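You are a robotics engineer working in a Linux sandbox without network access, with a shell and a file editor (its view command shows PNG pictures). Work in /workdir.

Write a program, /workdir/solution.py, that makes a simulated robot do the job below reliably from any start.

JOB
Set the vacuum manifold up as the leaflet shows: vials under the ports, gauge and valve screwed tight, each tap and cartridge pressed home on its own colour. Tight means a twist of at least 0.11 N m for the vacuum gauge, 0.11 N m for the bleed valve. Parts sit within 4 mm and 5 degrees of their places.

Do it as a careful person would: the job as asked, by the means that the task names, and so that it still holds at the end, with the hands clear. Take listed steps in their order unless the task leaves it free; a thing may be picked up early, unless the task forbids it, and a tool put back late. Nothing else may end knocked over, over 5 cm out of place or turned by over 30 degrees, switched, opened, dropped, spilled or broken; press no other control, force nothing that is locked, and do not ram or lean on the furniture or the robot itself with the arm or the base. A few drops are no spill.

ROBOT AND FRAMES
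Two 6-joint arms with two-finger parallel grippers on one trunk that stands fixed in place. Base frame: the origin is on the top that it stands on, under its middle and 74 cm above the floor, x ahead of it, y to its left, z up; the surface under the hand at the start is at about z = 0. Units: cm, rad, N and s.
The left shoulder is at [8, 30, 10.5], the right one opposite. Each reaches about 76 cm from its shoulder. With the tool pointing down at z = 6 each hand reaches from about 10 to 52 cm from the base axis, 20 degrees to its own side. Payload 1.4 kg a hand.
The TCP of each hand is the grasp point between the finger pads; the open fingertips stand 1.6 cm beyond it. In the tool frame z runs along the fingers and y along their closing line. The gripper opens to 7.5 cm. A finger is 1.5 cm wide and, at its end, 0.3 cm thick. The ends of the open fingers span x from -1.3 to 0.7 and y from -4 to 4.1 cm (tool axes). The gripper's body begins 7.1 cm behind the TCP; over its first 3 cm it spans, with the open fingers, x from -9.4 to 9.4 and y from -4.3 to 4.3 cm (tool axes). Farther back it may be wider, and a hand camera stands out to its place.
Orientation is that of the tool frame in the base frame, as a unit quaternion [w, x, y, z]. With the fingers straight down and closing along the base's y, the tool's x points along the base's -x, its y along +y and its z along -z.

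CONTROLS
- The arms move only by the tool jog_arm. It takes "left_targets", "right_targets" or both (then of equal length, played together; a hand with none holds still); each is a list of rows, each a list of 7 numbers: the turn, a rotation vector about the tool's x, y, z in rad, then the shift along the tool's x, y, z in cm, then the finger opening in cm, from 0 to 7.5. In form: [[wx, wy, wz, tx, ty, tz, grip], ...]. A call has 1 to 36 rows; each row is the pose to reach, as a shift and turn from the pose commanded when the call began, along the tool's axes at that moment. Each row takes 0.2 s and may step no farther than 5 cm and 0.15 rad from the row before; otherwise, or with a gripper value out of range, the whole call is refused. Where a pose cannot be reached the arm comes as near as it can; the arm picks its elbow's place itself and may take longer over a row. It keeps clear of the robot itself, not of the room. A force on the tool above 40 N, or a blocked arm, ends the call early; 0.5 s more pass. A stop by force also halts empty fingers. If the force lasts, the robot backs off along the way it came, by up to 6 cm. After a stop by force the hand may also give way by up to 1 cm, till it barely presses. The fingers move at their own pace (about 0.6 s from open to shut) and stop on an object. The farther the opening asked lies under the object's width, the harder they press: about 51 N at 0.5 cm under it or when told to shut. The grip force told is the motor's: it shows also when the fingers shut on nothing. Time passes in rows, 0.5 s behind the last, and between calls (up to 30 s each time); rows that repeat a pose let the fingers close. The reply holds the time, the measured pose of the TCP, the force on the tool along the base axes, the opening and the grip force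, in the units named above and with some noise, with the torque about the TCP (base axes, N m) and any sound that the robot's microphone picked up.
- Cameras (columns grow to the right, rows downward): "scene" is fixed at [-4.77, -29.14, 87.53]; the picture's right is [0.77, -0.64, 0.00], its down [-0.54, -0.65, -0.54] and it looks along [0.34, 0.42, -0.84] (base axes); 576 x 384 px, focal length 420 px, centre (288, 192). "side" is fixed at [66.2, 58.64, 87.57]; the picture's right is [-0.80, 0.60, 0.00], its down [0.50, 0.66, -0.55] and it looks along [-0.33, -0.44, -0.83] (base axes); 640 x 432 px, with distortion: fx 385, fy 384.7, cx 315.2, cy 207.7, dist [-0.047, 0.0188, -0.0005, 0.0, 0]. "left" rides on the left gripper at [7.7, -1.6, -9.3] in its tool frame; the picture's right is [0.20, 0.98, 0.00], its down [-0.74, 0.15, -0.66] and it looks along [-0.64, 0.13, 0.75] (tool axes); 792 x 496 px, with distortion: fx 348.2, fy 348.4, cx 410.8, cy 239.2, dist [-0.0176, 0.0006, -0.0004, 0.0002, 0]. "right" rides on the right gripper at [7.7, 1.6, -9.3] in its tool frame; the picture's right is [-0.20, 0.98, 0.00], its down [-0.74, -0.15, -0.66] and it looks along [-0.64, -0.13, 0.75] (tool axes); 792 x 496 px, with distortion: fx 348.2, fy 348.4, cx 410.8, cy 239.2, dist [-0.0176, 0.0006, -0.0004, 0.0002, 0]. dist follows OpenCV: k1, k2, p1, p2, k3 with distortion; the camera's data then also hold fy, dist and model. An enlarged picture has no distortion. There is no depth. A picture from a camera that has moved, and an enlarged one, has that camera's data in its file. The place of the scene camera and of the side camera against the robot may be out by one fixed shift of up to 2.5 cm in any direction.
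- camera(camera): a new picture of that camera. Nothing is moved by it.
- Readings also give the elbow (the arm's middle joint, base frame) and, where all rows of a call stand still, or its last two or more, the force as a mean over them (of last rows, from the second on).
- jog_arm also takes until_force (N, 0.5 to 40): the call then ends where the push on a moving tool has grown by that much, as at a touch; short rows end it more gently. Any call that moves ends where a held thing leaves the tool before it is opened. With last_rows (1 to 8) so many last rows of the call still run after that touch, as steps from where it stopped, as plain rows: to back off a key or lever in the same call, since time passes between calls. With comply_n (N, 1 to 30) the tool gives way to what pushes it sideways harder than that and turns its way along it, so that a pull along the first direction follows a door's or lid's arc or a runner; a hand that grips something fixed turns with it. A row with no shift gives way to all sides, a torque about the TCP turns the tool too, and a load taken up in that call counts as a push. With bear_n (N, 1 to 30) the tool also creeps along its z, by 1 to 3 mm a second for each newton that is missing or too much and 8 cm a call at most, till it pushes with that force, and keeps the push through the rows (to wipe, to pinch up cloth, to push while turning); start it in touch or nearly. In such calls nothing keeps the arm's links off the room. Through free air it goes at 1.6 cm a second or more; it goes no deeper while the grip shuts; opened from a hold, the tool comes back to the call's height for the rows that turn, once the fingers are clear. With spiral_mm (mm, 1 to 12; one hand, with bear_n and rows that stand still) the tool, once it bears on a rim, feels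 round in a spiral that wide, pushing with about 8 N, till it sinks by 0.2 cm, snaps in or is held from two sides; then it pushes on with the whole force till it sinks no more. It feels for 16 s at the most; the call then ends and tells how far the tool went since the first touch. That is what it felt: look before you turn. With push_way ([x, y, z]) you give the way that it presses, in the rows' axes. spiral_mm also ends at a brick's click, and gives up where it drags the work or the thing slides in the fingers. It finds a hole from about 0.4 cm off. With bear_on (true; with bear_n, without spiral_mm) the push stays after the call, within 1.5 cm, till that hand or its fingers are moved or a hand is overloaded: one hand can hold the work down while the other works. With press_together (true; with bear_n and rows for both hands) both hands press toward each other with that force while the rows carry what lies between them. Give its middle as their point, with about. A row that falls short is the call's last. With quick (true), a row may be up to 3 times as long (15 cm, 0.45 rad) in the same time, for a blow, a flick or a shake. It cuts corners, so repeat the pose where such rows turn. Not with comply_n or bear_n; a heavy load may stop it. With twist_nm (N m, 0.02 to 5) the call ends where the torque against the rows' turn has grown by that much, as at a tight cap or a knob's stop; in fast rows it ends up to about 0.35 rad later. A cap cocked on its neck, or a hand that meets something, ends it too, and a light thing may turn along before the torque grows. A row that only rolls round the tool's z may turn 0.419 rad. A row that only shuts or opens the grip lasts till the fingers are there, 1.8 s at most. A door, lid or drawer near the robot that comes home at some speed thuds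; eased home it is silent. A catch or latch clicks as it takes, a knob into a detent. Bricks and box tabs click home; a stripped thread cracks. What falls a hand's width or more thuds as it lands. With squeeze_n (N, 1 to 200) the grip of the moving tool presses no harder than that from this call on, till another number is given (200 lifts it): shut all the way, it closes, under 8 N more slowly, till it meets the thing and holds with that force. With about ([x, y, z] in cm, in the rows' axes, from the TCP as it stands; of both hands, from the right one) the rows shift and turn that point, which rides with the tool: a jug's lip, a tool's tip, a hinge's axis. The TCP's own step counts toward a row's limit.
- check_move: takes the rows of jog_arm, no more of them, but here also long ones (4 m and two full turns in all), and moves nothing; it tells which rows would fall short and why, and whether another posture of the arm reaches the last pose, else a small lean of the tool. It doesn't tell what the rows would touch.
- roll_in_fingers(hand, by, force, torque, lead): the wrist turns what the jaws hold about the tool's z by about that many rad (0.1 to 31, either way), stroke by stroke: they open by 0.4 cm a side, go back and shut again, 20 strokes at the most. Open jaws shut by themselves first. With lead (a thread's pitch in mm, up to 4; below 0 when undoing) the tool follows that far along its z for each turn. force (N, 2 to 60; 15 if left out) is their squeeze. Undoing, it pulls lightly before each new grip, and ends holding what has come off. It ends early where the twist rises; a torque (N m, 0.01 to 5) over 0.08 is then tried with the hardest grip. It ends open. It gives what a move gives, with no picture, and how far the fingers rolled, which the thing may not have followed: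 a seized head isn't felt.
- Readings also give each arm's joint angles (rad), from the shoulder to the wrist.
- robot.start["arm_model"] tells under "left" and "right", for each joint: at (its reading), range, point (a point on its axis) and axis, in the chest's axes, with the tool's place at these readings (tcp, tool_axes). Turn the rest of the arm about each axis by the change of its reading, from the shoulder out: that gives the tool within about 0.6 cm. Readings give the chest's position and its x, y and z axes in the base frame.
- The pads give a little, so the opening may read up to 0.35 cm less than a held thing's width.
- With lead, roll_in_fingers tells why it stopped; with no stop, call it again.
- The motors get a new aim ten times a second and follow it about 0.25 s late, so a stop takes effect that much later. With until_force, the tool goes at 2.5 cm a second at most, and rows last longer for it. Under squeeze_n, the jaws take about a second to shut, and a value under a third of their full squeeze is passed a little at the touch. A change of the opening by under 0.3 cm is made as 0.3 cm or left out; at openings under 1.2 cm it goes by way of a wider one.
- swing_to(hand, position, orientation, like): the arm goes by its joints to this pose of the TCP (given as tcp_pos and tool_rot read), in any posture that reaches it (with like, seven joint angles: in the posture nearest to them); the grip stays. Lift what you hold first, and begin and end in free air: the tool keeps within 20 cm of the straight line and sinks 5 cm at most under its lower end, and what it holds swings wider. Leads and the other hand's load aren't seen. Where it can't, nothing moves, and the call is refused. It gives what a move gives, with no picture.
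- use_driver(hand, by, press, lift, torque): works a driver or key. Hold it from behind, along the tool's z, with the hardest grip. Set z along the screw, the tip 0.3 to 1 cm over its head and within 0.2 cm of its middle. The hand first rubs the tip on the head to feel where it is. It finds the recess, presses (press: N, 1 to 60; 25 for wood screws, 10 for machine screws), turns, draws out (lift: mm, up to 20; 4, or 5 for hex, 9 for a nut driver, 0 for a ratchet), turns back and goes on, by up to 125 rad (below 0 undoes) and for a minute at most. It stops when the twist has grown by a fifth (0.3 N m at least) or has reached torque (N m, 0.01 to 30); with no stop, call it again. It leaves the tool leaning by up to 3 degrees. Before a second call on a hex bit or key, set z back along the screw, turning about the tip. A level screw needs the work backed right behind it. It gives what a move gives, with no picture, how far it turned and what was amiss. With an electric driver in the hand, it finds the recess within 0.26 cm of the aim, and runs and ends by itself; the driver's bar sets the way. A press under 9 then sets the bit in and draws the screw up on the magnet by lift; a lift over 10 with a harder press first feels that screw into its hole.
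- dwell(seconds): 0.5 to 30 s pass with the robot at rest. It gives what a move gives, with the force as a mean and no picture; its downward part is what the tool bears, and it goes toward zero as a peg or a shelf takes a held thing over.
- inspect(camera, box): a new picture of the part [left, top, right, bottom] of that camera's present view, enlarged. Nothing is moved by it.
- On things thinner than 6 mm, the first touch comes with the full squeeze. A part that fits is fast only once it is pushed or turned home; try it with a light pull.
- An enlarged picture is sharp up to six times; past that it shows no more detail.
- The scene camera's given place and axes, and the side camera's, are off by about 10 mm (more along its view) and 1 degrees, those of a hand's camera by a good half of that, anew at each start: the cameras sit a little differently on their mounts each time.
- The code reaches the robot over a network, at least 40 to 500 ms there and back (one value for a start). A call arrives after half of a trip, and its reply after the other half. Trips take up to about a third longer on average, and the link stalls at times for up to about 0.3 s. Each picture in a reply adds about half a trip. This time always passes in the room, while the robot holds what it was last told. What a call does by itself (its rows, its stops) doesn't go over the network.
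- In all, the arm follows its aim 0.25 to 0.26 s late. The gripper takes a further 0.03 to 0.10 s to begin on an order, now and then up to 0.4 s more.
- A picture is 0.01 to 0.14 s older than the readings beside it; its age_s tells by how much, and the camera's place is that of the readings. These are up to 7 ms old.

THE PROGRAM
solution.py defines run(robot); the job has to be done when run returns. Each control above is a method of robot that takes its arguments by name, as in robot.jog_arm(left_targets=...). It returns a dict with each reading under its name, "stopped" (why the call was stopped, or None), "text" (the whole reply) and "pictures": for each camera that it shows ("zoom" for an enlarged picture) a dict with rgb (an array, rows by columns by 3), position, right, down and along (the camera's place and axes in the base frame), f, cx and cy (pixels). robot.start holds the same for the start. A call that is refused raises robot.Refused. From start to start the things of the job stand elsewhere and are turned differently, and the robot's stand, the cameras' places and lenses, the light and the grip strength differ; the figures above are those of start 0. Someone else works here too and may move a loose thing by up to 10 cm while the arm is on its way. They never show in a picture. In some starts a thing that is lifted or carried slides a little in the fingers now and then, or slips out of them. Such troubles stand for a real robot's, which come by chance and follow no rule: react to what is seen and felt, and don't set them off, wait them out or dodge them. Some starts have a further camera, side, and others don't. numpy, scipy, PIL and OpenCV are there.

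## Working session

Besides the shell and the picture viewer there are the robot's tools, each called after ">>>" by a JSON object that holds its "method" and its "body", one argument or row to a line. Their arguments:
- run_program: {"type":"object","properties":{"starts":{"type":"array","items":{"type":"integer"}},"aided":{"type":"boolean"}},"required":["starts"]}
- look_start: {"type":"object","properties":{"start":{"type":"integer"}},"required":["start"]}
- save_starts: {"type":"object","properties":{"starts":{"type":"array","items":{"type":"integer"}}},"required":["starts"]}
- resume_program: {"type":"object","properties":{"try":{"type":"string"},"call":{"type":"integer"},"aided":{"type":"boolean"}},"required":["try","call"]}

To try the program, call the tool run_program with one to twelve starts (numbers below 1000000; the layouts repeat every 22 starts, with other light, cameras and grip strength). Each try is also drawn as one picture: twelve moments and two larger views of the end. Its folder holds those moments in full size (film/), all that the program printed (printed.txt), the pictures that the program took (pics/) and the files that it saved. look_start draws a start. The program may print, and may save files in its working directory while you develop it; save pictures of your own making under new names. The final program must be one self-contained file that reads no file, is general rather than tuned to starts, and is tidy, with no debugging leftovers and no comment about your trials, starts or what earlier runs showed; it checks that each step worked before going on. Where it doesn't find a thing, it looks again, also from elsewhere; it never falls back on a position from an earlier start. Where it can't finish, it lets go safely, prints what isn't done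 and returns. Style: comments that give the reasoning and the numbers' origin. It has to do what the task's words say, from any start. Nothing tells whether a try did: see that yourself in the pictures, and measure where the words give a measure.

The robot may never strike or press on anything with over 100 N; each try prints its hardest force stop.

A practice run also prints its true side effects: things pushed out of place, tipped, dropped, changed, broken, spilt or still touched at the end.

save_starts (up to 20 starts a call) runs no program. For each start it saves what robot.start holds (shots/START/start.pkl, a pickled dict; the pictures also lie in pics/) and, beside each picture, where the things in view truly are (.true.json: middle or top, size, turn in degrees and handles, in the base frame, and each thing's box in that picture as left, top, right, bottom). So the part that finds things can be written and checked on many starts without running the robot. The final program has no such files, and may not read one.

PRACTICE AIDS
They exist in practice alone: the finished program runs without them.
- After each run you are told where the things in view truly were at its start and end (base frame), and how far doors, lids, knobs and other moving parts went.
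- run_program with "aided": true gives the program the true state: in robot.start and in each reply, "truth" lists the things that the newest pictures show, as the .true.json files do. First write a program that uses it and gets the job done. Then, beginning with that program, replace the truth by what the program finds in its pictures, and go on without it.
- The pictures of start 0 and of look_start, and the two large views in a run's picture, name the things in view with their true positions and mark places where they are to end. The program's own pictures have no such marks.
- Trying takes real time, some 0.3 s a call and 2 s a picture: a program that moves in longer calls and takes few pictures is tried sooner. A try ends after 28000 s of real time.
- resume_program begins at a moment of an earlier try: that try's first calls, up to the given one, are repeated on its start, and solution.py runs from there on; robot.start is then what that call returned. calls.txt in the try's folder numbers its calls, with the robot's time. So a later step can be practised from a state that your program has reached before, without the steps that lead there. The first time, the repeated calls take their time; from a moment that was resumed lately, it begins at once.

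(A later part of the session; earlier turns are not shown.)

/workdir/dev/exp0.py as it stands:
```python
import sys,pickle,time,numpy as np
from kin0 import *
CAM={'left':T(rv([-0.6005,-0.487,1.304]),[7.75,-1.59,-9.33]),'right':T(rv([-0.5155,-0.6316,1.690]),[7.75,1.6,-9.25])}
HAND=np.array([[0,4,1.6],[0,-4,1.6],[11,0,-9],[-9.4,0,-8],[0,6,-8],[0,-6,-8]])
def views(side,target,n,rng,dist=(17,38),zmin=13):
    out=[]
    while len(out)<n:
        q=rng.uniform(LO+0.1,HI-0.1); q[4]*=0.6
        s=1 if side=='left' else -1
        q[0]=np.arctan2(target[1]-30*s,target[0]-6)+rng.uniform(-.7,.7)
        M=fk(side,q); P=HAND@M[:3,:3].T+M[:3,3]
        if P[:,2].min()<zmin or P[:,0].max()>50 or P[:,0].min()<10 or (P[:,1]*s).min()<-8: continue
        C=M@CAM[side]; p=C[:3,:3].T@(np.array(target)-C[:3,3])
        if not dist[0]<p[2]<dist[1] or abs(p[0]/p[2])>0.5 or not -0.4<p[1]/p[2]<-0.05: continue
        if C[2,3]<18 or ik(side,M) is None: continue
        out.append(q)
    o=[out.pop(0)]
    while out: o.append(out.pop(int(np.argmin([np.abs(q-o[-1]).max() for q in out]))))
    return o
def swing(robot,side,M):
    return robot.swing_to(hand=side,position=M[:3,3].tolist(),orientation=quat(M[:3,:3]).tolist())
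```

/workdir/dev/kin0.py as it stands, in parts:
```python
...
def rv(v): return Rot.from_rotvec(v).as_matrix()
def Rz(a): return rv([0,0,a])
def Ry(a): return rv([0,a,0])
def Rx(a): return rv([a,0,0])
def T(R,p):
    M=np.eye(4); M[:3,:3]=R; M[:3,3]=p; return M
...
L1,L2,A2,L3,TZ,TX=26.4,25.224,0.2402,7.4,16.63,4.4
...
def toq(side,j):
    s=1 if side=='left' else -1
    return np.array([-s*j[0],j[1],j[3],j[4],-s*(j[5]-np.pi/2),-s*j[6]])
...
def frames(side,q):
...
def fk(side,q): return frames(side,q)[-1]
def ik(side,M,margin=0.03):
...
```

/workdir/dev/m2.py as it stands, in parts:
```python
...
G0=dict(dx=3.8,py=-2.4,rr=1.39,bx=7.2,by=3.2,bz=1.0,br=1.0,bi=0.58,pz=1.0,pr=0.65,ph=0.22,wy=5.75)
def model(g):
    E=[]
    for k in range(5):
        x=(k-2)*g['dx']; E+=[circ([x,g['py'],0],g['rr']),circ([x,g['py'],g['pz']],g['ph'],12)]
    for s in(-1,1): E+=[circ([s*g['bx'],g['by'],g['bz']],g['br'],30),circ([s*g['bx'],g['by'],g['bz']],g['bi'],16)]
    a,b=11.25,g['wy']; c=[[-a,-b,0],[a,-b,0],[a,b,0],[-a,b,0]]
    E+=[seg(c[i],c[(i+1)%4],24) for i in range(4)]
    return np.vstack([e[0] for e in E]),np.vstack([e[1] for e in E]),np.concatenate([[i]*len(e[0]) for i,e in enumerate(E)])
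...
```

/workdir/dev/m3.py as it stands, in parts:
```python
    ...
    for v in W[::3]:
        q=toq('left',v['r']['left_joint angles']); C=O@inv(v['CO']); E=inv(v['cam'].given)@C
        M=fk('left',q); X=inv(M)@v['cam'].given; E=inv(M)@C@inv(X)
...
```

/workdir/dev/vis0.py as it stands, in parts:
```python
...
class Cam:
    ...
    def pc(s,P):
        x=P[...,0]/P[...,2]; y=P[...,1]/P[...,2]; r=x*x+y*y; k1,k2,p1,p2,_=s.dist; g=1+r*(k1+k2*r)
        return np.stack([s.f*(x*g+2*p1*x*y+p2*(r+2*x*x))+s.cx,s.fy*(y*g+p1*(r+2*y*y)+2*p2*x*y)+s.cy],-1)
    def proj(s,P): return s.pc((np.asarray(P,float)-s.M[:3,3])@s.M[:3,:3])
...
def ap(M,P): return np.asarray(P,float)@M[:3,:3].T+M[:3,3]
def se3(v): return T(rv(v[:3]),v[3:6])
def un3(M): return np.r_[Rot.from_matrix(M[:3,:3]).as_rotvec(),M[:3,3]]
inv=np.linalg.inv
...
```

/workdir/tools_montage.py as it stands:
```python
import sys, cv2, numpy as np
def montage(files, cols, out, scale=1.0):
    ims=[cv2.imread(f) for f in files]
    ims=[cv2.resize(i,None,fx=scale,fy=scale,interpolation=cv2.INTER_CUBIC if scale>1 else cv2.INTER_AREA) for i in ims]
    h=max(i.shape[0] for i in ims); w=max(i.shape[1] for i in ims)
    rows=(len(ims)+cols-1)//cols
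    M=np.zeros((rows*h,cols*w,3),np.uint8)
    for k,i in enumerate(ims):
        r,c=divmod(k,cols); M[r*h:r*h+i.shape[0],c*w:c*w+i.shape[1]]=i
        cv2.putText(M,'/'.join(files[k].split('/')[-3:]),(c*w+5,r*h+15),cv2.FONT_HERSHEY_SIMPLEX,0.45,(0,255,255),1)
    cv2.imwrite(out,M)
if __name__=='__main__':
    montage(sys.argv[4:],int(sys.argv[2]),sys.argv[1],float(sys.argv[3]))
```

```bash
cd /workdir/dev && sed -i 's/^G0=.*/G0=dict(dx=3.825,py=-2.446,rr=1.397,bx=7.248,by=3.188,bz=1.0,br=1.007,bi=0.586,pz=0.8,pr=0.65,ph=0.19,wy=5.72)/' m2.py && cat > m4.py <<'E'
import pickle,sys
from vis0 import *
from m2 import model,G0
from exp0 import CAM
from scipy.optimize import least_squares
np.set_printoptions(precision=2,suppress=True,linewidth=170)
V=[v for v in pickle.load(open('V.pkl','rb')) if v['sc']>0.58]
sc=3.8/3.825
P=model(G0)[0]
for v in V:
    v['q']=toq('left',v['r']['left_joint angles'])
    m,n,ok=v['ms']; f=lambda C:((v['cam'].pc(ap(C,P[ok]))-m[ok])*n[ok]).sum(1)
    r=f(v['CO']); w=1/np.sqrt(1+(r/0.6)**2)
    A=np.array([(f(v['CO']@se3(e*1e-4))-r)/1e-4 for e in np.eye(6)]).T*w[:,None]
    C=np.linalg.inv(A.T@A)*1.0+np.diag([0.001**2]*3+[0.02**2]*3); v['L']=np.linalg.cholesky(np.linalg.inv(C)).T
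    v['CO'][:3,3]*=sc
    # exact read tool pose from camera data (finer than the joint readings)
AX=[2,1,1,1,0,2]
def torques(F):
    masses=[(1,[0,0,13],1.3),(2,[-3,0,13],0.9),(3,[0,0,4],0.45),(4,[0,0,2],0.4),(5,[1,0,7],0.75)]
    t=np.zeros(6)
    for k,c,m in masses:
        p=ap(F[k],c)
        for j in range(k+1): t[j]+=np.cross((p-F[j][:3,3])/100,[0,0,-9.81*m])@F[j][:3,AX[j]]
    return t
for v in V: v['t']=torques(frames('left',v['q'])); v['e']=v['cmd']-v['q']
def fkE(q,geo):
    off=[[6,30,10.5],[2,0,0],[0,0,L1],[-L2*np.sin(A2),0,L2*np.cos(A2)],[0,0,L3],[0,0,0]]; M=np.eye(4)
    for j in range(6): M=M@T(rv(geo[j,:3]),off[j]+geo[j,3:])@T(rv(np.eye(3)[AX[j]]*q[j]),[0,0,0])
    return M@T(np.eye(3),[TX,0,TZ])
S=[1,23,45]
def run(blocks):
    names=list(blocks); sizes=[len(blocks[n]) for n in names]; sig=np.concatenate([blocks[n] for n in names])
    def unpack(x):
        d=dict(zip(names,np.split(x*sig,np.cumsum(sizes)[:-1]))); return d
    def res(x,raw=False):
        d=unpack(x); g=lambda n,k:d.get(n,np.zeros(k)); out=[]
        o=g('O',6); O=T(Rz(np.radians(143)),[24.4,44.35,2.4])@se3(o)
        for v in V:
            i=S.index(v['s']); q=v['q']+g('off',6)+g('offs',18).reshape(3,6)[i]+g('sag',6)*v['t']+g('gain',6)*v['q']+g('play',6)*np.tanh(v['t']/0.1)+g('lag',6)*np.tanh(v['e']/0.004)+g('sin',6)*np.sin(v['q'])+g('cos',6)*np.cos(v['q'])
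            C=fkE(q,g('geo',36).reshape(6,6))@CAM['left']@se3(g('cam',18).reshape(3,6)[i])
            e=un3(inv(v['CO'])@inv(C)@O); out.append(e if raw else v['L']@e)
        return np.array(out) if raw else np.r_[np.concatenate(out),x]
    r=least_squares(res,np.zeros(len(sig)),max_nfev=8,loss='soft_l1',f_scale=2); e=res(r.x,True)
    print(names,'cost',round(r.cost),'rms deg',np.degrees(e[:,:3].std(0)),'mm',e[:,3:].std(0)*10)
    for n,x in unpack(r.x).items():
        x=x.reshape(-1,6); print('  ',n,str(np.c_[np.degrees(x[:,:3]),x[:,3:]] if n in('cam','geo','O') else np.degrees(x)).replace('\n',''))
B=dict(O=np.array([1e-4,1e-4,.005,.03,.03,1]),cam=np.tile([.03]*3+[.6]*3,3),off=np.full(6,.06))
run(B); B['sag']=np.array([.01,.01,.01,.05,.05,.05]); run(B)
run({**B,'offs':np.full(18,.01)}); run({**B,'offs':np.full(18,.01),'play':np.full(6,.02),'lag':np.full(6,.01),'gain':np.full(6,.02)})
E
time python3 m4.py
```

```text
['O', 'cam', 'off'] cost 4412 rms deg [0.55 0.47 0.22] mm [2.58 2.49 1.98]
   O [[-0.   -0.   -0.26  0.01  0.01  0.25]]
   cam [[-0.04 -0.01 -0.37  0.12  0.05 -0.23] [ 0.39 -0.14 -0.04 -0.25 -1.26  0.11] [ 0.25 -0.75 -0.51  0.09 -0.74 -0.  ]]
   off [[-2.82  1.86 -0.29  2.78 -0.9  -1.57]]
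['O', 'cam', 'off', 'sag'] cost 6895 rms deg [0.99 0.76 0.42] mm [2.28 2.68 1.69]
   O [[-0.    0.   -0.02  0.    0.    0.  ]]
   cam [[-0.32  0.25 -0.12  0.02  0.1  -0.26] [ 1.42 -0.16  0.02 -0.08 -0.45  0.02] [ 0.74 -0.35 -0.17 -0.09 -0.23 -0.09]]
   off [[-2.46  1.24  0.7   1.45 -0.63 -1.47]]
   sag [[-0.   -0.04  0.09  1.08 -1.37 -0.06]]
['O', 'cam', 'off', 'sag', 'offs'] cost 5473 rms deg [0.92 0.75 0.42] mm [2.49 2.36 1.6 ]
   O [[-0.    0.   -0.03  0.    0.   -0.04]]
   cam [[-0.33  0.31 -0.12  0.04  0.11 -0.25] [ 1.42 -0.34 -0.04 -0.12 -0.47  0.02] [ 0.71 -0.2  -0.15 -0.03 -0.22 -0.08]]
   off [[-2.42  1.23  0.68  1.24 -0.67 -1.37]]
   sag [[-0.   -0.03  0.12  0.68 -1.53 -0.05]]
   offs [[-0.04 -0.03 -0.02  0.09  0.01 -0.03] [-0.01  0.05  0.03 -0.06 -0.02 -0.01] [-0.02  0.01  0.01  0.   -0.01 -0.01]]
['O', 'cam', 'off', 'sag', 'offs', 'play', 'lag', 'gain'] cost 4697 rms deg [0.71 0.74 0.4 ] mm [2.69 2.23 1.98]
   O [[-0.    0.   -0.02  0.    0.   -0.02]]
   cam [[-0.5   0.3  -0.1   0.05  0.14 -0.2 ] [ 1.16 -0.22  0.04 -0.09 -0.41  0.02] [ 0.53 -0.35 -0.18 -0.07 -0.19 -0.09]]
   off [[-1.92  1.19  0.52  0.78 -0.42 -1.1 ]]
   sag [[-0.   -0.04  0.09  0.42 -0.73 -0.  ]]
   offs [[-0.02 -0.04 -0.04  0.05  0.   -0.02] [-0.    0.06  0.06 -0.02 -0.02 -0.  ] [-0.03  0.01  0.   -0.    0.01 -0.01]]
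   play [[-0.    0.25  0.06  0.17 -0.36 -0.01]]
   lag [[-0.1   0.02  0.04  0.03  0.05 -0.07]]
   gain [[-0.24 -0.11  0.12  0.14  0.15  0.08]]
real	0m42.006s
user	0m41.706s
sys	0m0.142s
```

```bash
cd /workdir/dev && python3 - <<'E'
s=open('m4.py').read()
s=s.replace("r=least_squares(res,np.zeros(len(sig)),max_nfev=8,loss='soft_l1',f_scale=2); e=res(r.x,True)","""x=np.zeros(len(sig))
    for it in range(4):
        f=res(x); J=np.array([(res(x+1e-4*e)-f)/1e-4 for e in np.eye(len(x))]).T; d=np.zeros(len(x))
        for k in range(10):
            w=1/np.sqrt(1+((f+J@d)/(3 if it or k else 1e3))**2)**.5; w[-len(x):]=1; d=-np.linalg.lstsq(J*w[:,None],f*w,rcond=None)[0]
        x=x+d
    class r: pass
    r.x=x; r.cost=(res(x)**2).sum()/2; e=res(r.x,True); print('median abs',np.degrees(np.median(abs(e[:,:3]),0)),np.median(abs(e[:,3:]),0)*10)""")
s=s.replace("run({**B,'offs':np.full(18,.01)}); ","run({**B,'offs':np.full(18,.01)}); run({**B,'offs':np.full(18,.01),'geo':np.tile([.02]*3+[.3]*3,6)}); ")
open('m4.py','w').write(s)
E
time python3 m4.py
```

```text
median abs [0.38 0.63 0.14] [0.96 0.5  0.5 ]
['O', 'cam', 'off'] cost 4583 rms deg [0.36 0.26 0.15] mm [1.26 0.83 0.71]
   O [[-0.01 -0.05 -2.85  0.31  0.84  0.86]]
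   cam [[ 0.02  0.09 -0.04  0.11  0.46 -0.64] [ 0.64  0.04  0.34 -0.25 -0.79 -0.28] [ 0.34 -0.66 -0.17  0.08 -0.34 -0.43]]
   off [[-3.    0.19  0.5   3.35 -0.87  0.66]]
median abs [0.31 0.47 0.13] [0.95 0.48 0.37]
['O', 'cam', 'off', 'sag'] cost 4074 rms deg [0.28 0.26 0.16] mm [1.24 0.81 0.7 ]
   O [[-0.01 -0.04 -2.72  0.31  0.88  1.23]]
   cam [[ 0.06  0.12  0.04  0.09  0.49 -0.65] [ 0.67  0.1   0.43 -0.28 -0.77 -0.29] [ 0.39 -0.62 -0.08  0.06 -0.31 -0.44]]
   off [[-2.9   0.27 -3.05  4.21 -0.79  0.57]]
   sag [[-0.    0.01  0.5  -0.17  0.   -1.34]]
median abs [0.32 0.46 0.14] [0.92 0.45 0.39]
['O', 'cam', 'off', 'sag', 'offs'] cost 3890 rms deg [0.28 0.26 0.16] mm [1.17 0.79 0.71]
   O [[-0.01 -0.04 -2.74  0.31  0.88  1.23]]
   cam [[ 0.05  0.14  0.04  0.08  0.49 -0.63] [ 0.71  0.03  0.53 -0.25 -0.77 -0.31] [ 0.39 -0.56 -0.15  0.03 -0.28 -0.47]]
   off [[-2.87  0.25 -2.95  4.13 -0.79  0.59]]
   sag [[ 0.    0.02  0.49 -0.16 -0.03 -1.52]]
   offs [[-0.05  0.07 -0.13  0.14  0.04  0.01] [ 0.08 -0.02 -0.02  0.02 -0.05 -0.02] [-0.11 -0.04  0.08 -0.04 -0.01  0.03]]
median abs [0.15 0.12 0.09] [0.38 0.31 0.29]
['O', 'cam', 'off', 'sag', 'offs', 'geo'] cost 1049 rms deg [0.19 0.19 0.15] mm [0.59 0.56 0.48]
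   O [[-0.    0.   -0.39  0.01  0.01  1.26]]
   cam [[ 0.02  0.11  0.09  0.03  0.4  -0.66] [ 0.66 -0.04  0.58 -0.26 -0.93 -0.29] [ 0.39 -0.57 -0.07 -0.02 -0.39 -0.46]]
   off [[-0.2   0.5  -2.21  3.49 -1.03  0.51]]
   sag [[ 0.    0.04  0.46 -0.31  1.16  6.71]]
   offs [[-0.03  0.01  0.03 -0.01  0.01  0.  ] [ 0.11  0.06 -0.16  0.13 -0.02 -0.01] [-0.09 -0.06  0.08 -0.03 -0.02  0.02]]
   geo [[-0.24 -1.15 -0.02  1.6  -0.08 -0.11] [-0.7   0.06  0.02 -0.05 -0.08 -0.15] [-0.33 -0.25 -0.03  0.04 -0.08  0.01] [-0.66  0.39  0.52 -0.03 -0.08 -0.29] [-0.11  0.67  0.94 -0.15 -0.08 -0.17] [-0.11 -0.16  0.06 -0.15 -0.02 -0.12]]
median abs [0.22 0.46 0.08] [0.52 0.43 0.33]
['O', 'cam', 'off', 'sag', 'offs', 'play', 'lag', 'gain'] cost 2921 rms deg [0.29 0.26 0.14] mm [0.99 0.74 0.5 ]
   O [[-0.01 -0.04 -2.7   0.3   0.83  1.07]]
   cam [[ 0.03  0.13  0.05  0.08  0.41 -0.57] [ 0.73  0.06  0.54 -0.27 -0.83 -0.26] [ 0.41 -0.55 -0.09  0.02 -0.35 -0.39]]
   off [[-2.68  2.61 -2.13  4.54 -0.73  0.58]]
   sag [[-0.   -0.52  0.4  -0.1  -0.62  1.68]]
   offs [[-0.03  0.11 -0.12  0.13  0.03  0.01] [ 0.06  0.    0.   -0.   -0.04 -0.02] [-0.11 -0.04  0.06  0.   -0.01  0.03]]
   play [[-0.    0.27 -0.24  0.14  0.22 -0.41]]
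   lag [[-0.22 -0.03 -0.03  0.01 -0.05 -0.09]]
   gain [[-0.22  3.15 -0.01 -0.56 -0.16  0.03]]
real	0m30.782s
user	0m32.130s
sys	0m0.109s
```

```bash
cd /workdir/dev && cat >> exp0.py <<'E'
inv=np.linalg.inv
class Bot:
    def __init__(s,robot):
        s.r=robot; s.last=robot.start; s.q={}; s.grip={'left':7.5,'right':7.5}; s.log=[]
        for side in('left','right'):
            q=toq(side,robot.start[side+'_joint angles']); q[1]-=0.35; q[3]-=0.25; q[2]-=0.0
            s.last=swing(robot,side,fk(side,q)); s.q[side]=q
    def read(s,side): return toq(side,s.last[side+'_joint angles'])
    def play(s,side,Q,grip=None,**k):
        if grip is not None: s.grip[side]=grip
        for i in range(0,len(Q),36):
            A=inv(fk(side,s.q[side])); rows=[]
            for q in Q[i:i+36]:
                D=A@fk(side,q); rows.append([*map(float,Rot.from_matrix(D[:3,:3]).as_rotvec()),*map(float,D[:3,3]),s.grip[side]])
            s.last=s.r.jog_arm(**{side+'_targets':rows},**k); s.q[side]=Q[i:i+36][-1]
            if s.last['stopped']: print('STOP',s.last['stopped']); return s.last
        return s.last
    def line(s,side,a,b,step=4,rot=0.13):
        n=1
        while True:
            Q=[a+(b-a)*t for t in np.linspace(0,1,n+1)]; F=[fk(side,q) for q in Q]
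            D=[inv(x)@y for x,y in zip(F,F[1:])]
            k=max(max(np.linalg.norm(d[:3,3])/step,Rot.from_matrix(d[:3,:3]).magnitude()/rot) for d in D)
            if k<=1: return Q[1:],F
            n=int(np.ceil(n*k))
    def goto(s,side,q,zmin=12.5):
        Q,F=s.line(side,s.q[side],q)
        if min((HAND@M[:3,:3].T+M[:3,3])[:,2].min() for M in F)<zmin:
            m=(s.q[side]+q)/2; m[1:4]=[-0.2,1.4,1.1]
            Q=s.line(side,s.q[side],m)[0]+s.line(side,m,q)[0]
        return s.play(side,Q+[q])
    def shot(s,side,tag,box=None):
        p=s.r.camera(camera=side) if box is None else s.r.inspect(camera=side,box=[float(b) for b in box])
        pic=list(p['pictures'].values())[0]
        s.log.append(dict(side=side,tag=tag,zoom=box is not None,cmd=s.q.get(side),r={k:v for k,v in s.last.items() if k not in('pictures','truth','text')},pic={k:v for k,v in pic.items() if k!='rgb'},truth=p.get('truth')))
        return p
def lookq(side,target,rng,dist,elev=(15,80),zmin=13,tries=4000,az=None):
    s=1 if side=='left' else -1; target=np.array(target,float)
    for _ in range(tries):
        a=rng.uniform(-np.pi,np.pi) if az is None else rng.uniform(*az); e=np.radians(rng.uniform(*elev)); d=np.array([np.cos(a)*np.cos(e),np.sin(a)*np.cos(e),-np.sin(e)])
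        x=np.cross(d,rng.normal(size=3)); x/=np.linalg.norm(x); R=np.array([x,np.cross(d,x),d]).T@Rx(-0.3)
        M=T(R,target-d*rng.uniform(*dist))@inv(CAM[side]); P=HAND@M[:3,:3].T+M[:3,3]
        if P[:,2].min()<zmin or P[:,0].max()>48 or P[:,0].min()<12 or (P[:,1]*s).min()<-14 or (P[:,1]*s).max()>(70 if s>0 else 37): continue
        q=ik(side,M,0.06)
        if q is None or abs(q[4])>1.1: continue
        E=frames(side,q)
        if s<0 and min(f[1,3] for f in E)<-36 or E[2][0,3]<-8 or abs(E[2][1,3])<12 and E[2][0,3]<10: continue
        return q
E
cat > ../solution.py <<'E'
import sys; sys.path.insert(0,'/workdir/dev')
from exp0 import *
from vis0 import Cam
def run(robot):
    b=Bot(robot); rng=np.random.default_rng(2)
    HOME={'left':np.array([0.9,-0.2,1.4,1.1,0,0]),'right':np.array([0,-0.5,1.5,1.1,0,0])}
    try:
        for s in HOME: b.goto(s,HOME[s])
        tr={}
        def note(p):
            for t in p['truth']: tr[t['name'] if 'vial' not in t['name'] else 'vial%.0f'%t['centre'][0]]=t
        note(robot.start); sc=Cam(robot.start['pictures']['scene'])
        for P in ([45,15,0],[25,10,0],[40,-20,0],[25,-20,0]):
            u=sc.proj(P); w=sc.f/np.linalg.norm(sc.M[:3,3]-P)*16; note(b.shot('scene','sc',np.clip([u[0]-w*1.5,u[1]-w,u[0]+w*1.5,u[1]+w],0,[576,384,576,384])))
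        b.log.append(dict(tag='truth',truth=tr)); c=tr['manifold cover']['centre']; shift=-27 if c[1]<28 else 0
        names=[n for n in tr if 'gauge' in n or 'valve' in n]+['red manifold tap','yellow manifold tap','green cartridge',[n for n in tr if 'vial' in n][0]]
        for side in('left','right'):
            jobs=[]
            for n in names+['manifold cover','manifold tube rack','manifold tank']:
                if n not in tr: continue
                p=tr[n]['centre']; big=n.startswith('manifold')
                if (p[1]>0)!=(side=='left'): continue
                for k in range(6 if big else 3):
                    q=lookq(side,p,rng,(28,45) if big else (22,34),(18,35) if k%3==0 else (30,85))
                    if q is not None: jobs.append((q,n,p,14 if big else 5))
            for k in range(16 if side=='left' else 0): jobs.append((lookq(side,[c[0],c[1],3],rng,(18,42),(25,90)),'cal cover',None,0))
            for k in range(10 if side=='left' else 24): jobs.append((lookq(side,[40,-8+shift,2],rng,(20,48),(25,90)),'cal blocks',None,0))
            for k in range(8 if side=='right' else 0): jobs.append((lookq(side,[c[0],c[1],3],rng,(18,55),(20,90)),'cal cover',None,0))
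            jobs=[j for j in jobs if j[0] is not None]
            while jobs:
                q,n,p,w=jobs.pop(int(np.argmin([np.abs(j[0]-b.q[side]).max() for j in jobs])))
                b.goto(side,q); pic=b.shot(side,n)
                if p is not None and w<10:
                    bx=[t['box'] for t in pic['truth'] if 'box' in t and np.allclose(t['centre'],p,atol=0.3)]
                    u=np.array(bx[0]).reshape(2,2).mean(0) if bx else Cam(pic['pictures'][side]).proj(p)
                    u=np.clip(u,[90,56],[700,440]); b.shot(side,n,[u[0]-88,u[1]-55,u[0]+88,u[1]+55])
            b.goto(side,HOME[side])
        # the hands look at each other
        if c[1]>43 and c[1]<44:
          for a,o in(('left','right'),):
            for R,g in ((Ry(np.pi*.75),7.5),(Ry(np.pi*.75),0),(Ry(np.pi*.75)@Rz(1.57),7.5),(Ry(np.pi*.75)@Rz(-1.57),7.5),(Ry(np.pi*.75)@Rz(-1.57),2.)):
                M=T(R,[40,14,27]); q=ik(a,M); b.grip[a]=g; b.goto(a,q)
                t=M[:3,3]-R[:,2]*7
                if b.log[-1]['tag']!='hand': b.goto(o,lookq(o,t,rng,(32,36),(-3,3),az=(1.45,1.6),tries=20000))
                b.play(a,[q]*3); b.shot(o,'hand',[230,20,590,245]); b.shot(a,'hand')
    finally:
        pickle.dump(b.log,open('log.pkl','wb'))
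E
python3 -c "
from exp0 import *
rng=np.random.default_rng(0)
print(lookq('right',[35,14,32],rng,(32,36),(-3,3),az=(1.45,1.6),tries=20000), ik('left',T(Ry(np.pi*.75)@Rz(1.57),[40,14,27])),ik('left',T(Ry(np.pi*.75)@Rz(-1.57),[40,14,27])))
q=lookq('left',[24,44,3],rng,(18,42)); C=fk('left',q)@CAM['left']; print(inv(C)@[24,44,3,1])
"
```

```text
[ 0.37973078 -0.57677617  2.0030037   0.4969643  -0.81010539 -1.36966249] [-0.74219919 -0.00720116  1.50300788  1.01066731 -0.49830889  0.99467357] [-0.48070371 -0.21898485  1.70603454  0.92914165 -0.33309394 -1.92328893]
[-7.99360578e-15 -6.96037021e+00  2.25009847e+01  1.00000000e+00]
```

>>> {"method": "run_program", "body": {
  "starts": [0,2,7,10,13,19],
  "aided": true
}}

```text
start 0: the program ran to its end; ended at 212 s after 200 calls; force stops 0; side effects: none; picture: runs/006_start0/film.png
truly, at the start (base frame, cm): manifold tank middle [22.6, 18.2, 5.0], turned -78.0 degrees; manifold tube rack middle [54.7, 51.1, 4.4], turned 161.0 degrees; manifold cover middle [24.9, 43.5, 3.1], turned -174.0 degrees; collection vial middle [35.9, -21.9, 3.8], turned 60.0 degrees; collection vial middle [20.4, 0.2, 3.8], turned 103.0 degrees; collection vial middle [39.9, -25.4, 3.8], turned 139.0 degrees; collection vial middle [17.1, -7.3, 3.8], turned -107.0 degrees; collection vial middle [62.6, -11.8, 3.8], turned -118.0 degrees; red manifold tap middle [32.1, -20.0, 0.5], turned -14.0 degrees; red cartridge middle [37.7, 15.6, 0.9], turned 11.0 degrees; yellow manifold tap middle [53.3, 30.1, 0.5], turned -54.0 degrees; yellow cartridge middle [34.2, -2.7, 0.9], turned -105.0 degrees; green manifold tap middle [43.4, -13.4, 0.5], turned 52.0 degrees; green cartridge middle [53.7, -9.7, 0.9], turned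 -133.0 degrees; blue manifold tap middle [45.4, -12.4, 0.5], turned 24.0 degrees; blue cartridge middle [10.4, -1.2, 0.9], turned -31.0 degrees
truly, at the end (base frame, cm): manifold tank middle [22.6, 18.2, 5.0], turned -78.0 degrees; manifold tube rack middle [54.7, 51.1, 4.4], turned 161.0 degrees; manifold cover middle [24.9, 43.5, 3.1], turned -174.0 degrees; collection vial middle [35.9, -21.9, 3.8], turned 60.0 degrees; collection vial middle [20.4, 0.2, 3.8], turned 103.0 degrees; collection vial middle [39.9, -25.4, 3.8], turned 139.0 degrees; collection vial middle [17.1, -7.3, 3.8], turned -107.0 degrees; collection vial middle [62.6, -11.8, 3.8], turned -118.0 degrees; red manifold tap middle [32.1, -20.0, 0.5], turned -14.0 degrees; red cartridge middle [37.7, 15.6, 0.9], turned 11.0 degrees; yellow manifold tap middle [53.3, 30.1, 0.5], turned -54.0 degrees; yellow cartridge middle [34.2, -2.7, 0.9], turned -105.0 degrees; green manifold tap middle [43.4, -13.4, 0.5], turned 52.0 degrees; green cartridge middle [53.7, -9.7, 0.9], turned -133.0 degrees; blue manifold tap middle [45.4, -12.4, 0.5], turned 24.0 degrees; blue cartridge middle [10.4, -1.2, 0.9], turned -31.0 degrees

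start 2: the program ran to its end; ended at 232 s after 171 calls; force stops 0; side effects: none; picture: runs/006_start2/film.png
truly, at the start (base frame, cm): manifold tank middle [19.9, -5.7, 5.0], turned 179.0 degrees; manifold tube rack middle [45.4, 17.2, 4.4], turned -80.0 degrees; manifold cover middle [24.1, 13.9, 3.1], turned 145.0 degrees; collection vial middle [39.2, -6.5, 3.8], turned 50.0 degrees; collection vial middle [31.4, -56.2, 3.8], turned 179.0 degrees; collection vial middle [61.1, -43.2, 3.8], turned 104.0 degrees; collection vial middle [40.8, -48.9, 3.8], turned 151.0 degrees; collection vial middle [24.2, -37.7, 3.8], turned -95.0 degrees; red cartridge middle [17.8, -28.4, 0.9], turned 139.0 degrees; yellow manifold tap middle [32.7, -18.5, 0.5], turned -122.0 degrees; yellow cartridge middle [34.9, -40.7, 0.9], turned -113.0 degrees; green manifold tap middle [36.8, -9.2, 0.5], turned 92.0 degrees; green cartridge middle [19.9, -32.3, 0.9], turned 41.0 degrees; blue manifold tap middle [16.2, -41.7, 0.5], turned 57.0 degrees; blue cartridge middle [34.2, -26.5, 0.9], turned -78.0 degrees; purple manifold tap middle [26.7, -43.2, 0.5], turned 157.0 degrees
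truly, at the end (base frame, cm): manifold tank middle [19.9, -5.7, 5.0], turned 179.0 degrees; manifold tube rack middle [45.4, 17.2, 4.4], turned -80.0 degrees; manifold cover middle [24.1, 13.9, 3.1], turned 145.0 degrees; collection vial middle [39.2, -6.5, 3.8], turned 50.0 degrees; collection vial middle [31.4, -56.2, 3.8], turned 179.0 degrees; collection vial middle [61.1, -43.2, 3.8], turned 104.0 degrees; collection vial middle [40.8, -48.9, 3.8], turned 151.0 degrees; collection vial middle [24.2, -37.7, 3.8], turned -95.0 degrees; red manifold tap middle [52.2, -40.4, 0.8], turned -74.0 degrees; red cartridge middle [17.8, -28.4, 0.9], turned 139.0 degrees; yellow manifold tap middle [32.7, -18.5, 0.5], turned -122.0 degrees; yellow cartridge middle [34.9, -40.7, 0.9], turned -113.0 degrees; green manifold tap middle [36.8, -9.2, 0.5], turned 92.0 degrees; green cartridge middle [19.9, -32.3, 0.9], turned 41.0 degrees; blue manifold tap middle [16.2, -41.7, 0.5], turned 57.0 degrees; blue cartridge middle [34.2, -26.5, 0.9], turned -78.0 degrees

start 7: the program ran to its end; ended at 214 s after 165 calls; force stops 0; side effects: none; picture: runs/006_start7/film.png
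truly, at the start (base frame, cm): manifold tank middle [27.3, 13.8, 5.0], turned 157.0 degrees; manifold tube rack middle [45.3, 33.9, 4.4], turned -162.0 degrees; manifold cover middle [18.8, 42.6, 3.1], turned -96.0 degrees; collection vial middle [35.4, -18.6, 3.8], turned -40.0 degrees; collection vial middle [58.8, -17.6, 3.8], turned 160.0 degrees; collection vial middle [31.1, -34.9, 3.8], turned 30.0 degrees; collection vial middle [51.0, -32.3, 3.8], turned -128.0 degrees; collection vial middle [14.4, -20.7, 3.8], turned -29.0 degrees; red manifold tap middle [44.5, -24.6, 0.5], turned -58.0 degrees; red cartridge middle [52.0, 15.7, 0.9], turned -102.0 degrees; yellow manifold tap middle [38.8, -33.8, 0.5], turned -30.0 degrees; yellow cartridge middle [33.7, -25.7, 0.9], turned -87.0 degrees; green manifold tap middle [44.0, -0.1, 0.5], turned 115.0 degrees; green cartridge middle [20.9, -4.9, 0.9], turned -82.0 degrees; blue manifold tap middle [49.4, 11.0, 0.5], turned 4.0 degrees; blue cartridge middle [34.5, -10.9, 0.9], turned -83.0 degrees
truly, at the end (base frame, cm): manifold tank middle [27.3, 13.8, 5.0], turned 157.0 degrees; manifold tube rack middle [45.3, 33.9, 4.4], turned -162.0 degrees; manifold cover middle [18.8, 42.6, 3.1], turned -96.0 degrees; collection vial middle [35.4, -18.6, 3.8], turned -40.0 degrees; collection vial middle [58.8, -17.6, 3.8], turned 160.0 degrees; collection vial middle [31.1, -34.9, 3.8], turned 30.0 degrees; collection vial middle [51.0, -32.3, 3.8], turned -128.0 degrees; collection vial middle [14.4, -20.7, 3.8], turned -29.0 degrees; red manifold tap middle [44.5, -24.6, 0.5], turned -58.0 degrees; red cartridge middle [52.0, 15.7, 0.9], turned -102.0 degrees; yellow manifold tap middle [38.8, -33.8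, 0.5], turned -30.0 degrees; yellow cartridge middle [33.7, -25.7, 0.9], turned -87.0 degrees; green manifold tap middle [44.0, -0.1, 0.5], turned 115.0 degrees; green cartridge middle [20.9, -4.9, 0.9], turned -82.0 degrees; blue manifold tap middle [49.4, 11.0, 0.5], turned 4.0 degrees; blue cartridge middle [34.5, -10.9, 0.9], turned -83.0 degrees

start 10: the program ran to its end; ended at 177 s after 163 calls; force stops 0; side effects: none; picture: runs/006_start10/film.png
truly, at the start (base frame, cm): manifold tank middle [26.1, 15.4, 5.0], turned 3.0 degrees; manifold tube rack middle [59.7, 48.1, 4.4], turned -3.0 degrees; manifold cover middle [27.4, 52.8, 3.1], turned 143.0 degrees; collection vial middle [20.1, 33.9, 3.8], turned -149.0 degrees; collection vial middle [20.8, -18.8, 3.8], turned 107.0 degrees; collection vial middle [54.3, -11.1, 3.8], turned 174.0 degrees; collection vial middle [52.9, 5.7, 3.8], turned 174.0 degrees; collection vial middle [35.8, -21.3, 3.8], turned 177.0 degrees; red manifold tap middle [17.7, -7.0, 0.5], turned 60.0 degrees; red cartridge middle [36.9, 25.5, 0.9], turned 13.0 degrees; yellow manifold tap middle [46.5, 29.1, 0.5], turned -13.0 degrees; yellow cartridge middle [56.9, -25.4, 0.9], turned -116.0 degrees; green manifold tap middle [42.9, -11.8, 0.5], turned -177.0 degrees; green cartridge middle [26.5, -3.8, 0.9], turned -104.0 degrees; blue manifold tap middle [34.2, -1.3, 0.5], turned -138.0 degrees; blue cartridge middle [12.7, 2.8, 0.9], turned -138.0 degrees
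truly, at the end (base frame, cm): manifold tank middle [26.1, 15.4, 5.0], turned 3.0 degrees; manifold tube rack middle [59.7, 48.1, 4.4], turned -3.0 degrees; manifold cover middle [27.4, 52.8, 3.1], turned 143.0 degrees; collection vial middle [20.1, 33.9, 3.8], turned -149.0 degrees; collection vial middle [20.8, -18.8, 3.8], turned 107.0 degrees; collection vial middle [54.3, -11.1, 3.8], turned 174.0 degrees; collection vial middle [52.9, 5.7, 3.8], turned 174.0 degrees; collection vial middle [35.8, -21.3, 3.8], turned 177.0 degrees; red manifold tap middle [17.7, -7.0, 0.5], turned 60.0 degrees; red cartridge middle [36.9, 25.5, 0.9], turned 13.0 degrees; yellow manifold tap middle [46.5, 29.1, 0.5], turned -13.0 degrees; yellow cartridge middle [56.9, -25.4, 0.9], turned -116.0 degrees; green manifold tap middle [42.9, -11.8, 0.5], turned -177.0 degrees; green cartridge middle [26.5, -3.8, 0.9], turned -104.0 degrees; blue manifold tap middle [34.2, -1.3, 0.5], turned -138.0 degrees; blue cartridge middle [12.7, 2.8, 0.9], turned -138.0 degrees

start 13: the program ran to its end; ended at 229 s after 171 calls; force stops 0; side effects: none; picture: runs/006_start13/film.png
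truly, at the start (base frame, cm): manifold tank middle [18.9, 5.8, 5.0], turned 126.0 degrees; manifold tube rack middle [40.1, 52.8, 4.4], turned 59.0 degrees; manifold cover middle [26.3, 29.1, 3.1], turned 178.0 degrees; collection vial middle [57.4, -21.7, 3.8], turned -72.0 degrees; collection vial middle [36.0, -5.2, 3.8], turned -144.0 degrees; collection vial middle [22.3, -30.1, 3.8], turned -172.0 degrees; collection vial middle [42.4, -27.4, 3.8], turned 152.0 degrees; collection vial middle [55.2, -16.5, 3.8], turned 83.0 degrees; red manifold tap middle [17.1, -17.7, 0.5], turned -160.0 degrees; red cartridge middle [53.3, -8.9, 0.9], turned -60.0 degrees; yellow manifold tap middle [33.7, -21.1, 0.5], turned -177.0 degrees; yellow cartridge middle [43.1, -20.8, 0.9], turned -101.0 degrees; green manifold tap middle [48.5, -36.9, 0.5], turned 16.0 degrees; green cartridge middle [33.8, -14.8, 0.9], turned -85.0 degrees; blue manifold tap middle [37.7, 8.6, 0.5], turned 37.0 degrees; blue cartridge middle [9.9, -14.1, 0.9], turned 99.0 degrees
truly, at the end (base frame, cm): manifold tank middle [18.9, 5.8, 5.0], turned 126.0 degrees; manifold tube rack middle [40.1, 52.8, 4.4], turned 59.0 degrees; manifold cover middle [26.3, 29.1, 3.1], turned 178.0 degrees; collection vial middle [57.4, -21.7, 3.8], turned -72.0 degrees; collection vial middle [36.0, -5.2, 3.8], turned -144.0 degrees; collection vial middle [22.3, -30.1, 3.8], turned -172.0 degrees; collection vial middle [42.4, -27.4, 3.8], turned 152.0 degrees; collection vial middle [55.2, -16.5, 3.8], turned 83.0 degrees; red manifold tap middle [17.1, -17.7, 0.5], turned -160.0 degrees; red cartridge middle [53.3, -8.9, 0.9], turned -60.0 degrees; yellow manifold tap middle [33.7, -21.1, 0.5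], turned -177.0 degrees; yellow cartridge middle [43.1, -20.8, 0.9], turned -101.0 degrees; green manifold tap middle [48.5, -36.9, 0.5], turned 16.0 degrees; green cartridge middle [33.8, -14.8, 0.9], turned -85.0 degrees; blue manifold tap middle [37.7, 8.6, 0.5], turned 37.0 degrees; blue cartridge middle [9.9, -14.1, 0.9], turned 99.0 degrees

start 19: the program ran to its end; ended at 171 s after 171 calls; force stops 0; side effects: none; picture: runs/006_start19/film.png
truly, at the start (base frame, cm): manifold tank middle [23.9, -14.1, 5.0], turned -83.0 degrees; manifold tube rack middle [52.1, 26.2, 4.4], turned 134.0 degrees; manifold cover middle [18.2, 12.9, 3.1], turned -80.0 degrees; collection vial middle [54.1, -46.6, 3.8], turned 71.0 degrees; collection vial middle [52.4, -18.1, 3.8], turned -173.0 degrees; collection vial middle [42.2, -0.8, 3.8], turned 50.0 degrees; collection vial middle [60.1, -47.3, 3.8], turned -100.0 degrees; collection vial middle [46.5, -54.6, 3.8], turned -62.0 degrees; red manifold tap middle [46.6, -24.8, 0.5], turned -131.0 degrees; red cartridge middle [35.7, -43.0, 0.9], turned -94.0 degrees; yellow manifold tap middle [33.7, -36.4, 0.5], turned 135.0 degrees; yellow cartridge middle [44.3, -39.6, 0.9], turned 78.0 degrees; green manifold tap middle [35.7, -20.8, 0.5], turned -29.0 degrees; green cartridge middle [39.3, -10.1, 0.9], turned -81.0 degrees; blue manifold tap middle [52.4, -26.1, 0.5], turned 116.0 degrees; blue cartridge middle [45.9, -20.0, 0.9], turned 50.0 degrees
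truly, at the end (base frame, cm): manifold tank middle [23.9, -14.1, 5.0], turned -83.0 degrees; manifold tube rack middle [52.1, 26.2, 4.4], turned 134.0 degrees; manifold cover middle [18.2, 12.9, 3.1], turned -80.0 degrees; collection vial middle [54.1, -46.6, 3.8], turned 71.0 degrees; collection vial middle [52.4, -18.1, 3.8], turned -173.0 degrees; collection vial middle [42.2, -0.8, 3.8], turned 50.0 degrees; collection vial middle [60.1, -47.3, 3.8], turned -100.0 degrees; collection vial middle [46.5, -54.6, 3.8], turned -62.0 degrees; red manifold tap middle [46.6, -24.8, 0.5], turned -131.0 degrees; red cartridge middle [35.7, -43.0, 0.9], turned -94.0 degrees; yellow manifold tap middle [33.7, -36.4, 0.5], turned 135.0 degrees; yellow cartridge middle [44.3, -39.6, 0.9], turned 78.0 degrees; green manifold tap middle [35.7, -20.8, 0.5], turned -29.0 degrees; green cartridge middle [39.3, -10.1, 0.9], turned -81.0 degrees; blue manifold tap middle [52.4, -26.1, 0.5], turned 116.0 degrees; blue cartridge middle [45.9, -20.0, 0.9], turned 50.0 degrees
```

```bash
cd /workdir/dev
cat > ld.py <<'E'
import pickle,glob,cv2,numpy as np
def load(run):
    L=pickle.load(open(f'/workdir/runs/{run}/log.pkl','rb')); F=[f for f in sorted(glob.glob(f'/workdir/runs/{run}/pics/*.png')) if not f.split('/')[-1].startswith('000')]
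    tr=[l for l in L if l['tag']=='truth'][0]['truth']; L=[l for l in L if l['tag']!='truth']; assert len(L)==len(F),(len(L),len(F))
    for l,f in zip(L,F): l['file']=f
    return L,tr
def pic(l): return dict(l['pic'],rgb=cv2.imread(l['file'])[...,::-1].copy())
RUNS=[f'006_start{s}' for s in (0,2,7,10,13,19)]
E
python3 - <<'E'
import sys; sys.path.insert(0,'..')
from ld import *
from tools_montage import montage
A={}
for r in RUNS:
    L,tr=load(r)
    for n,t in tr.items():
        if 'gauge' in n or 'valve' in n: print(r,t)
    for l in L:
        if l['zoom']: A.setdefault(l['tag'][:4] if 'vial' in l['tag'] else l['tag'].split()[-1],[]).append(l['file'])
print({k:len(v) for k,v in A.items()})
montage(A['gauge'][:8]+A['valve'][:8],4,'../v/m1.png',0.6); montage(A['tap'][:36:3]+A['cartridge'][:12:3],4,'../v/m2.png',0.6); montage(A['hand'],3,'../v/m3.png',0.8)
E
```

```text
{'sc': 24, 'tap': 25, 'vial': 12, 'cartridge': 13, 'hand': 5}Traceback (most recent call last):
  File "<stdin>", line 12, in <module>
KeyError: 'gauge'
```

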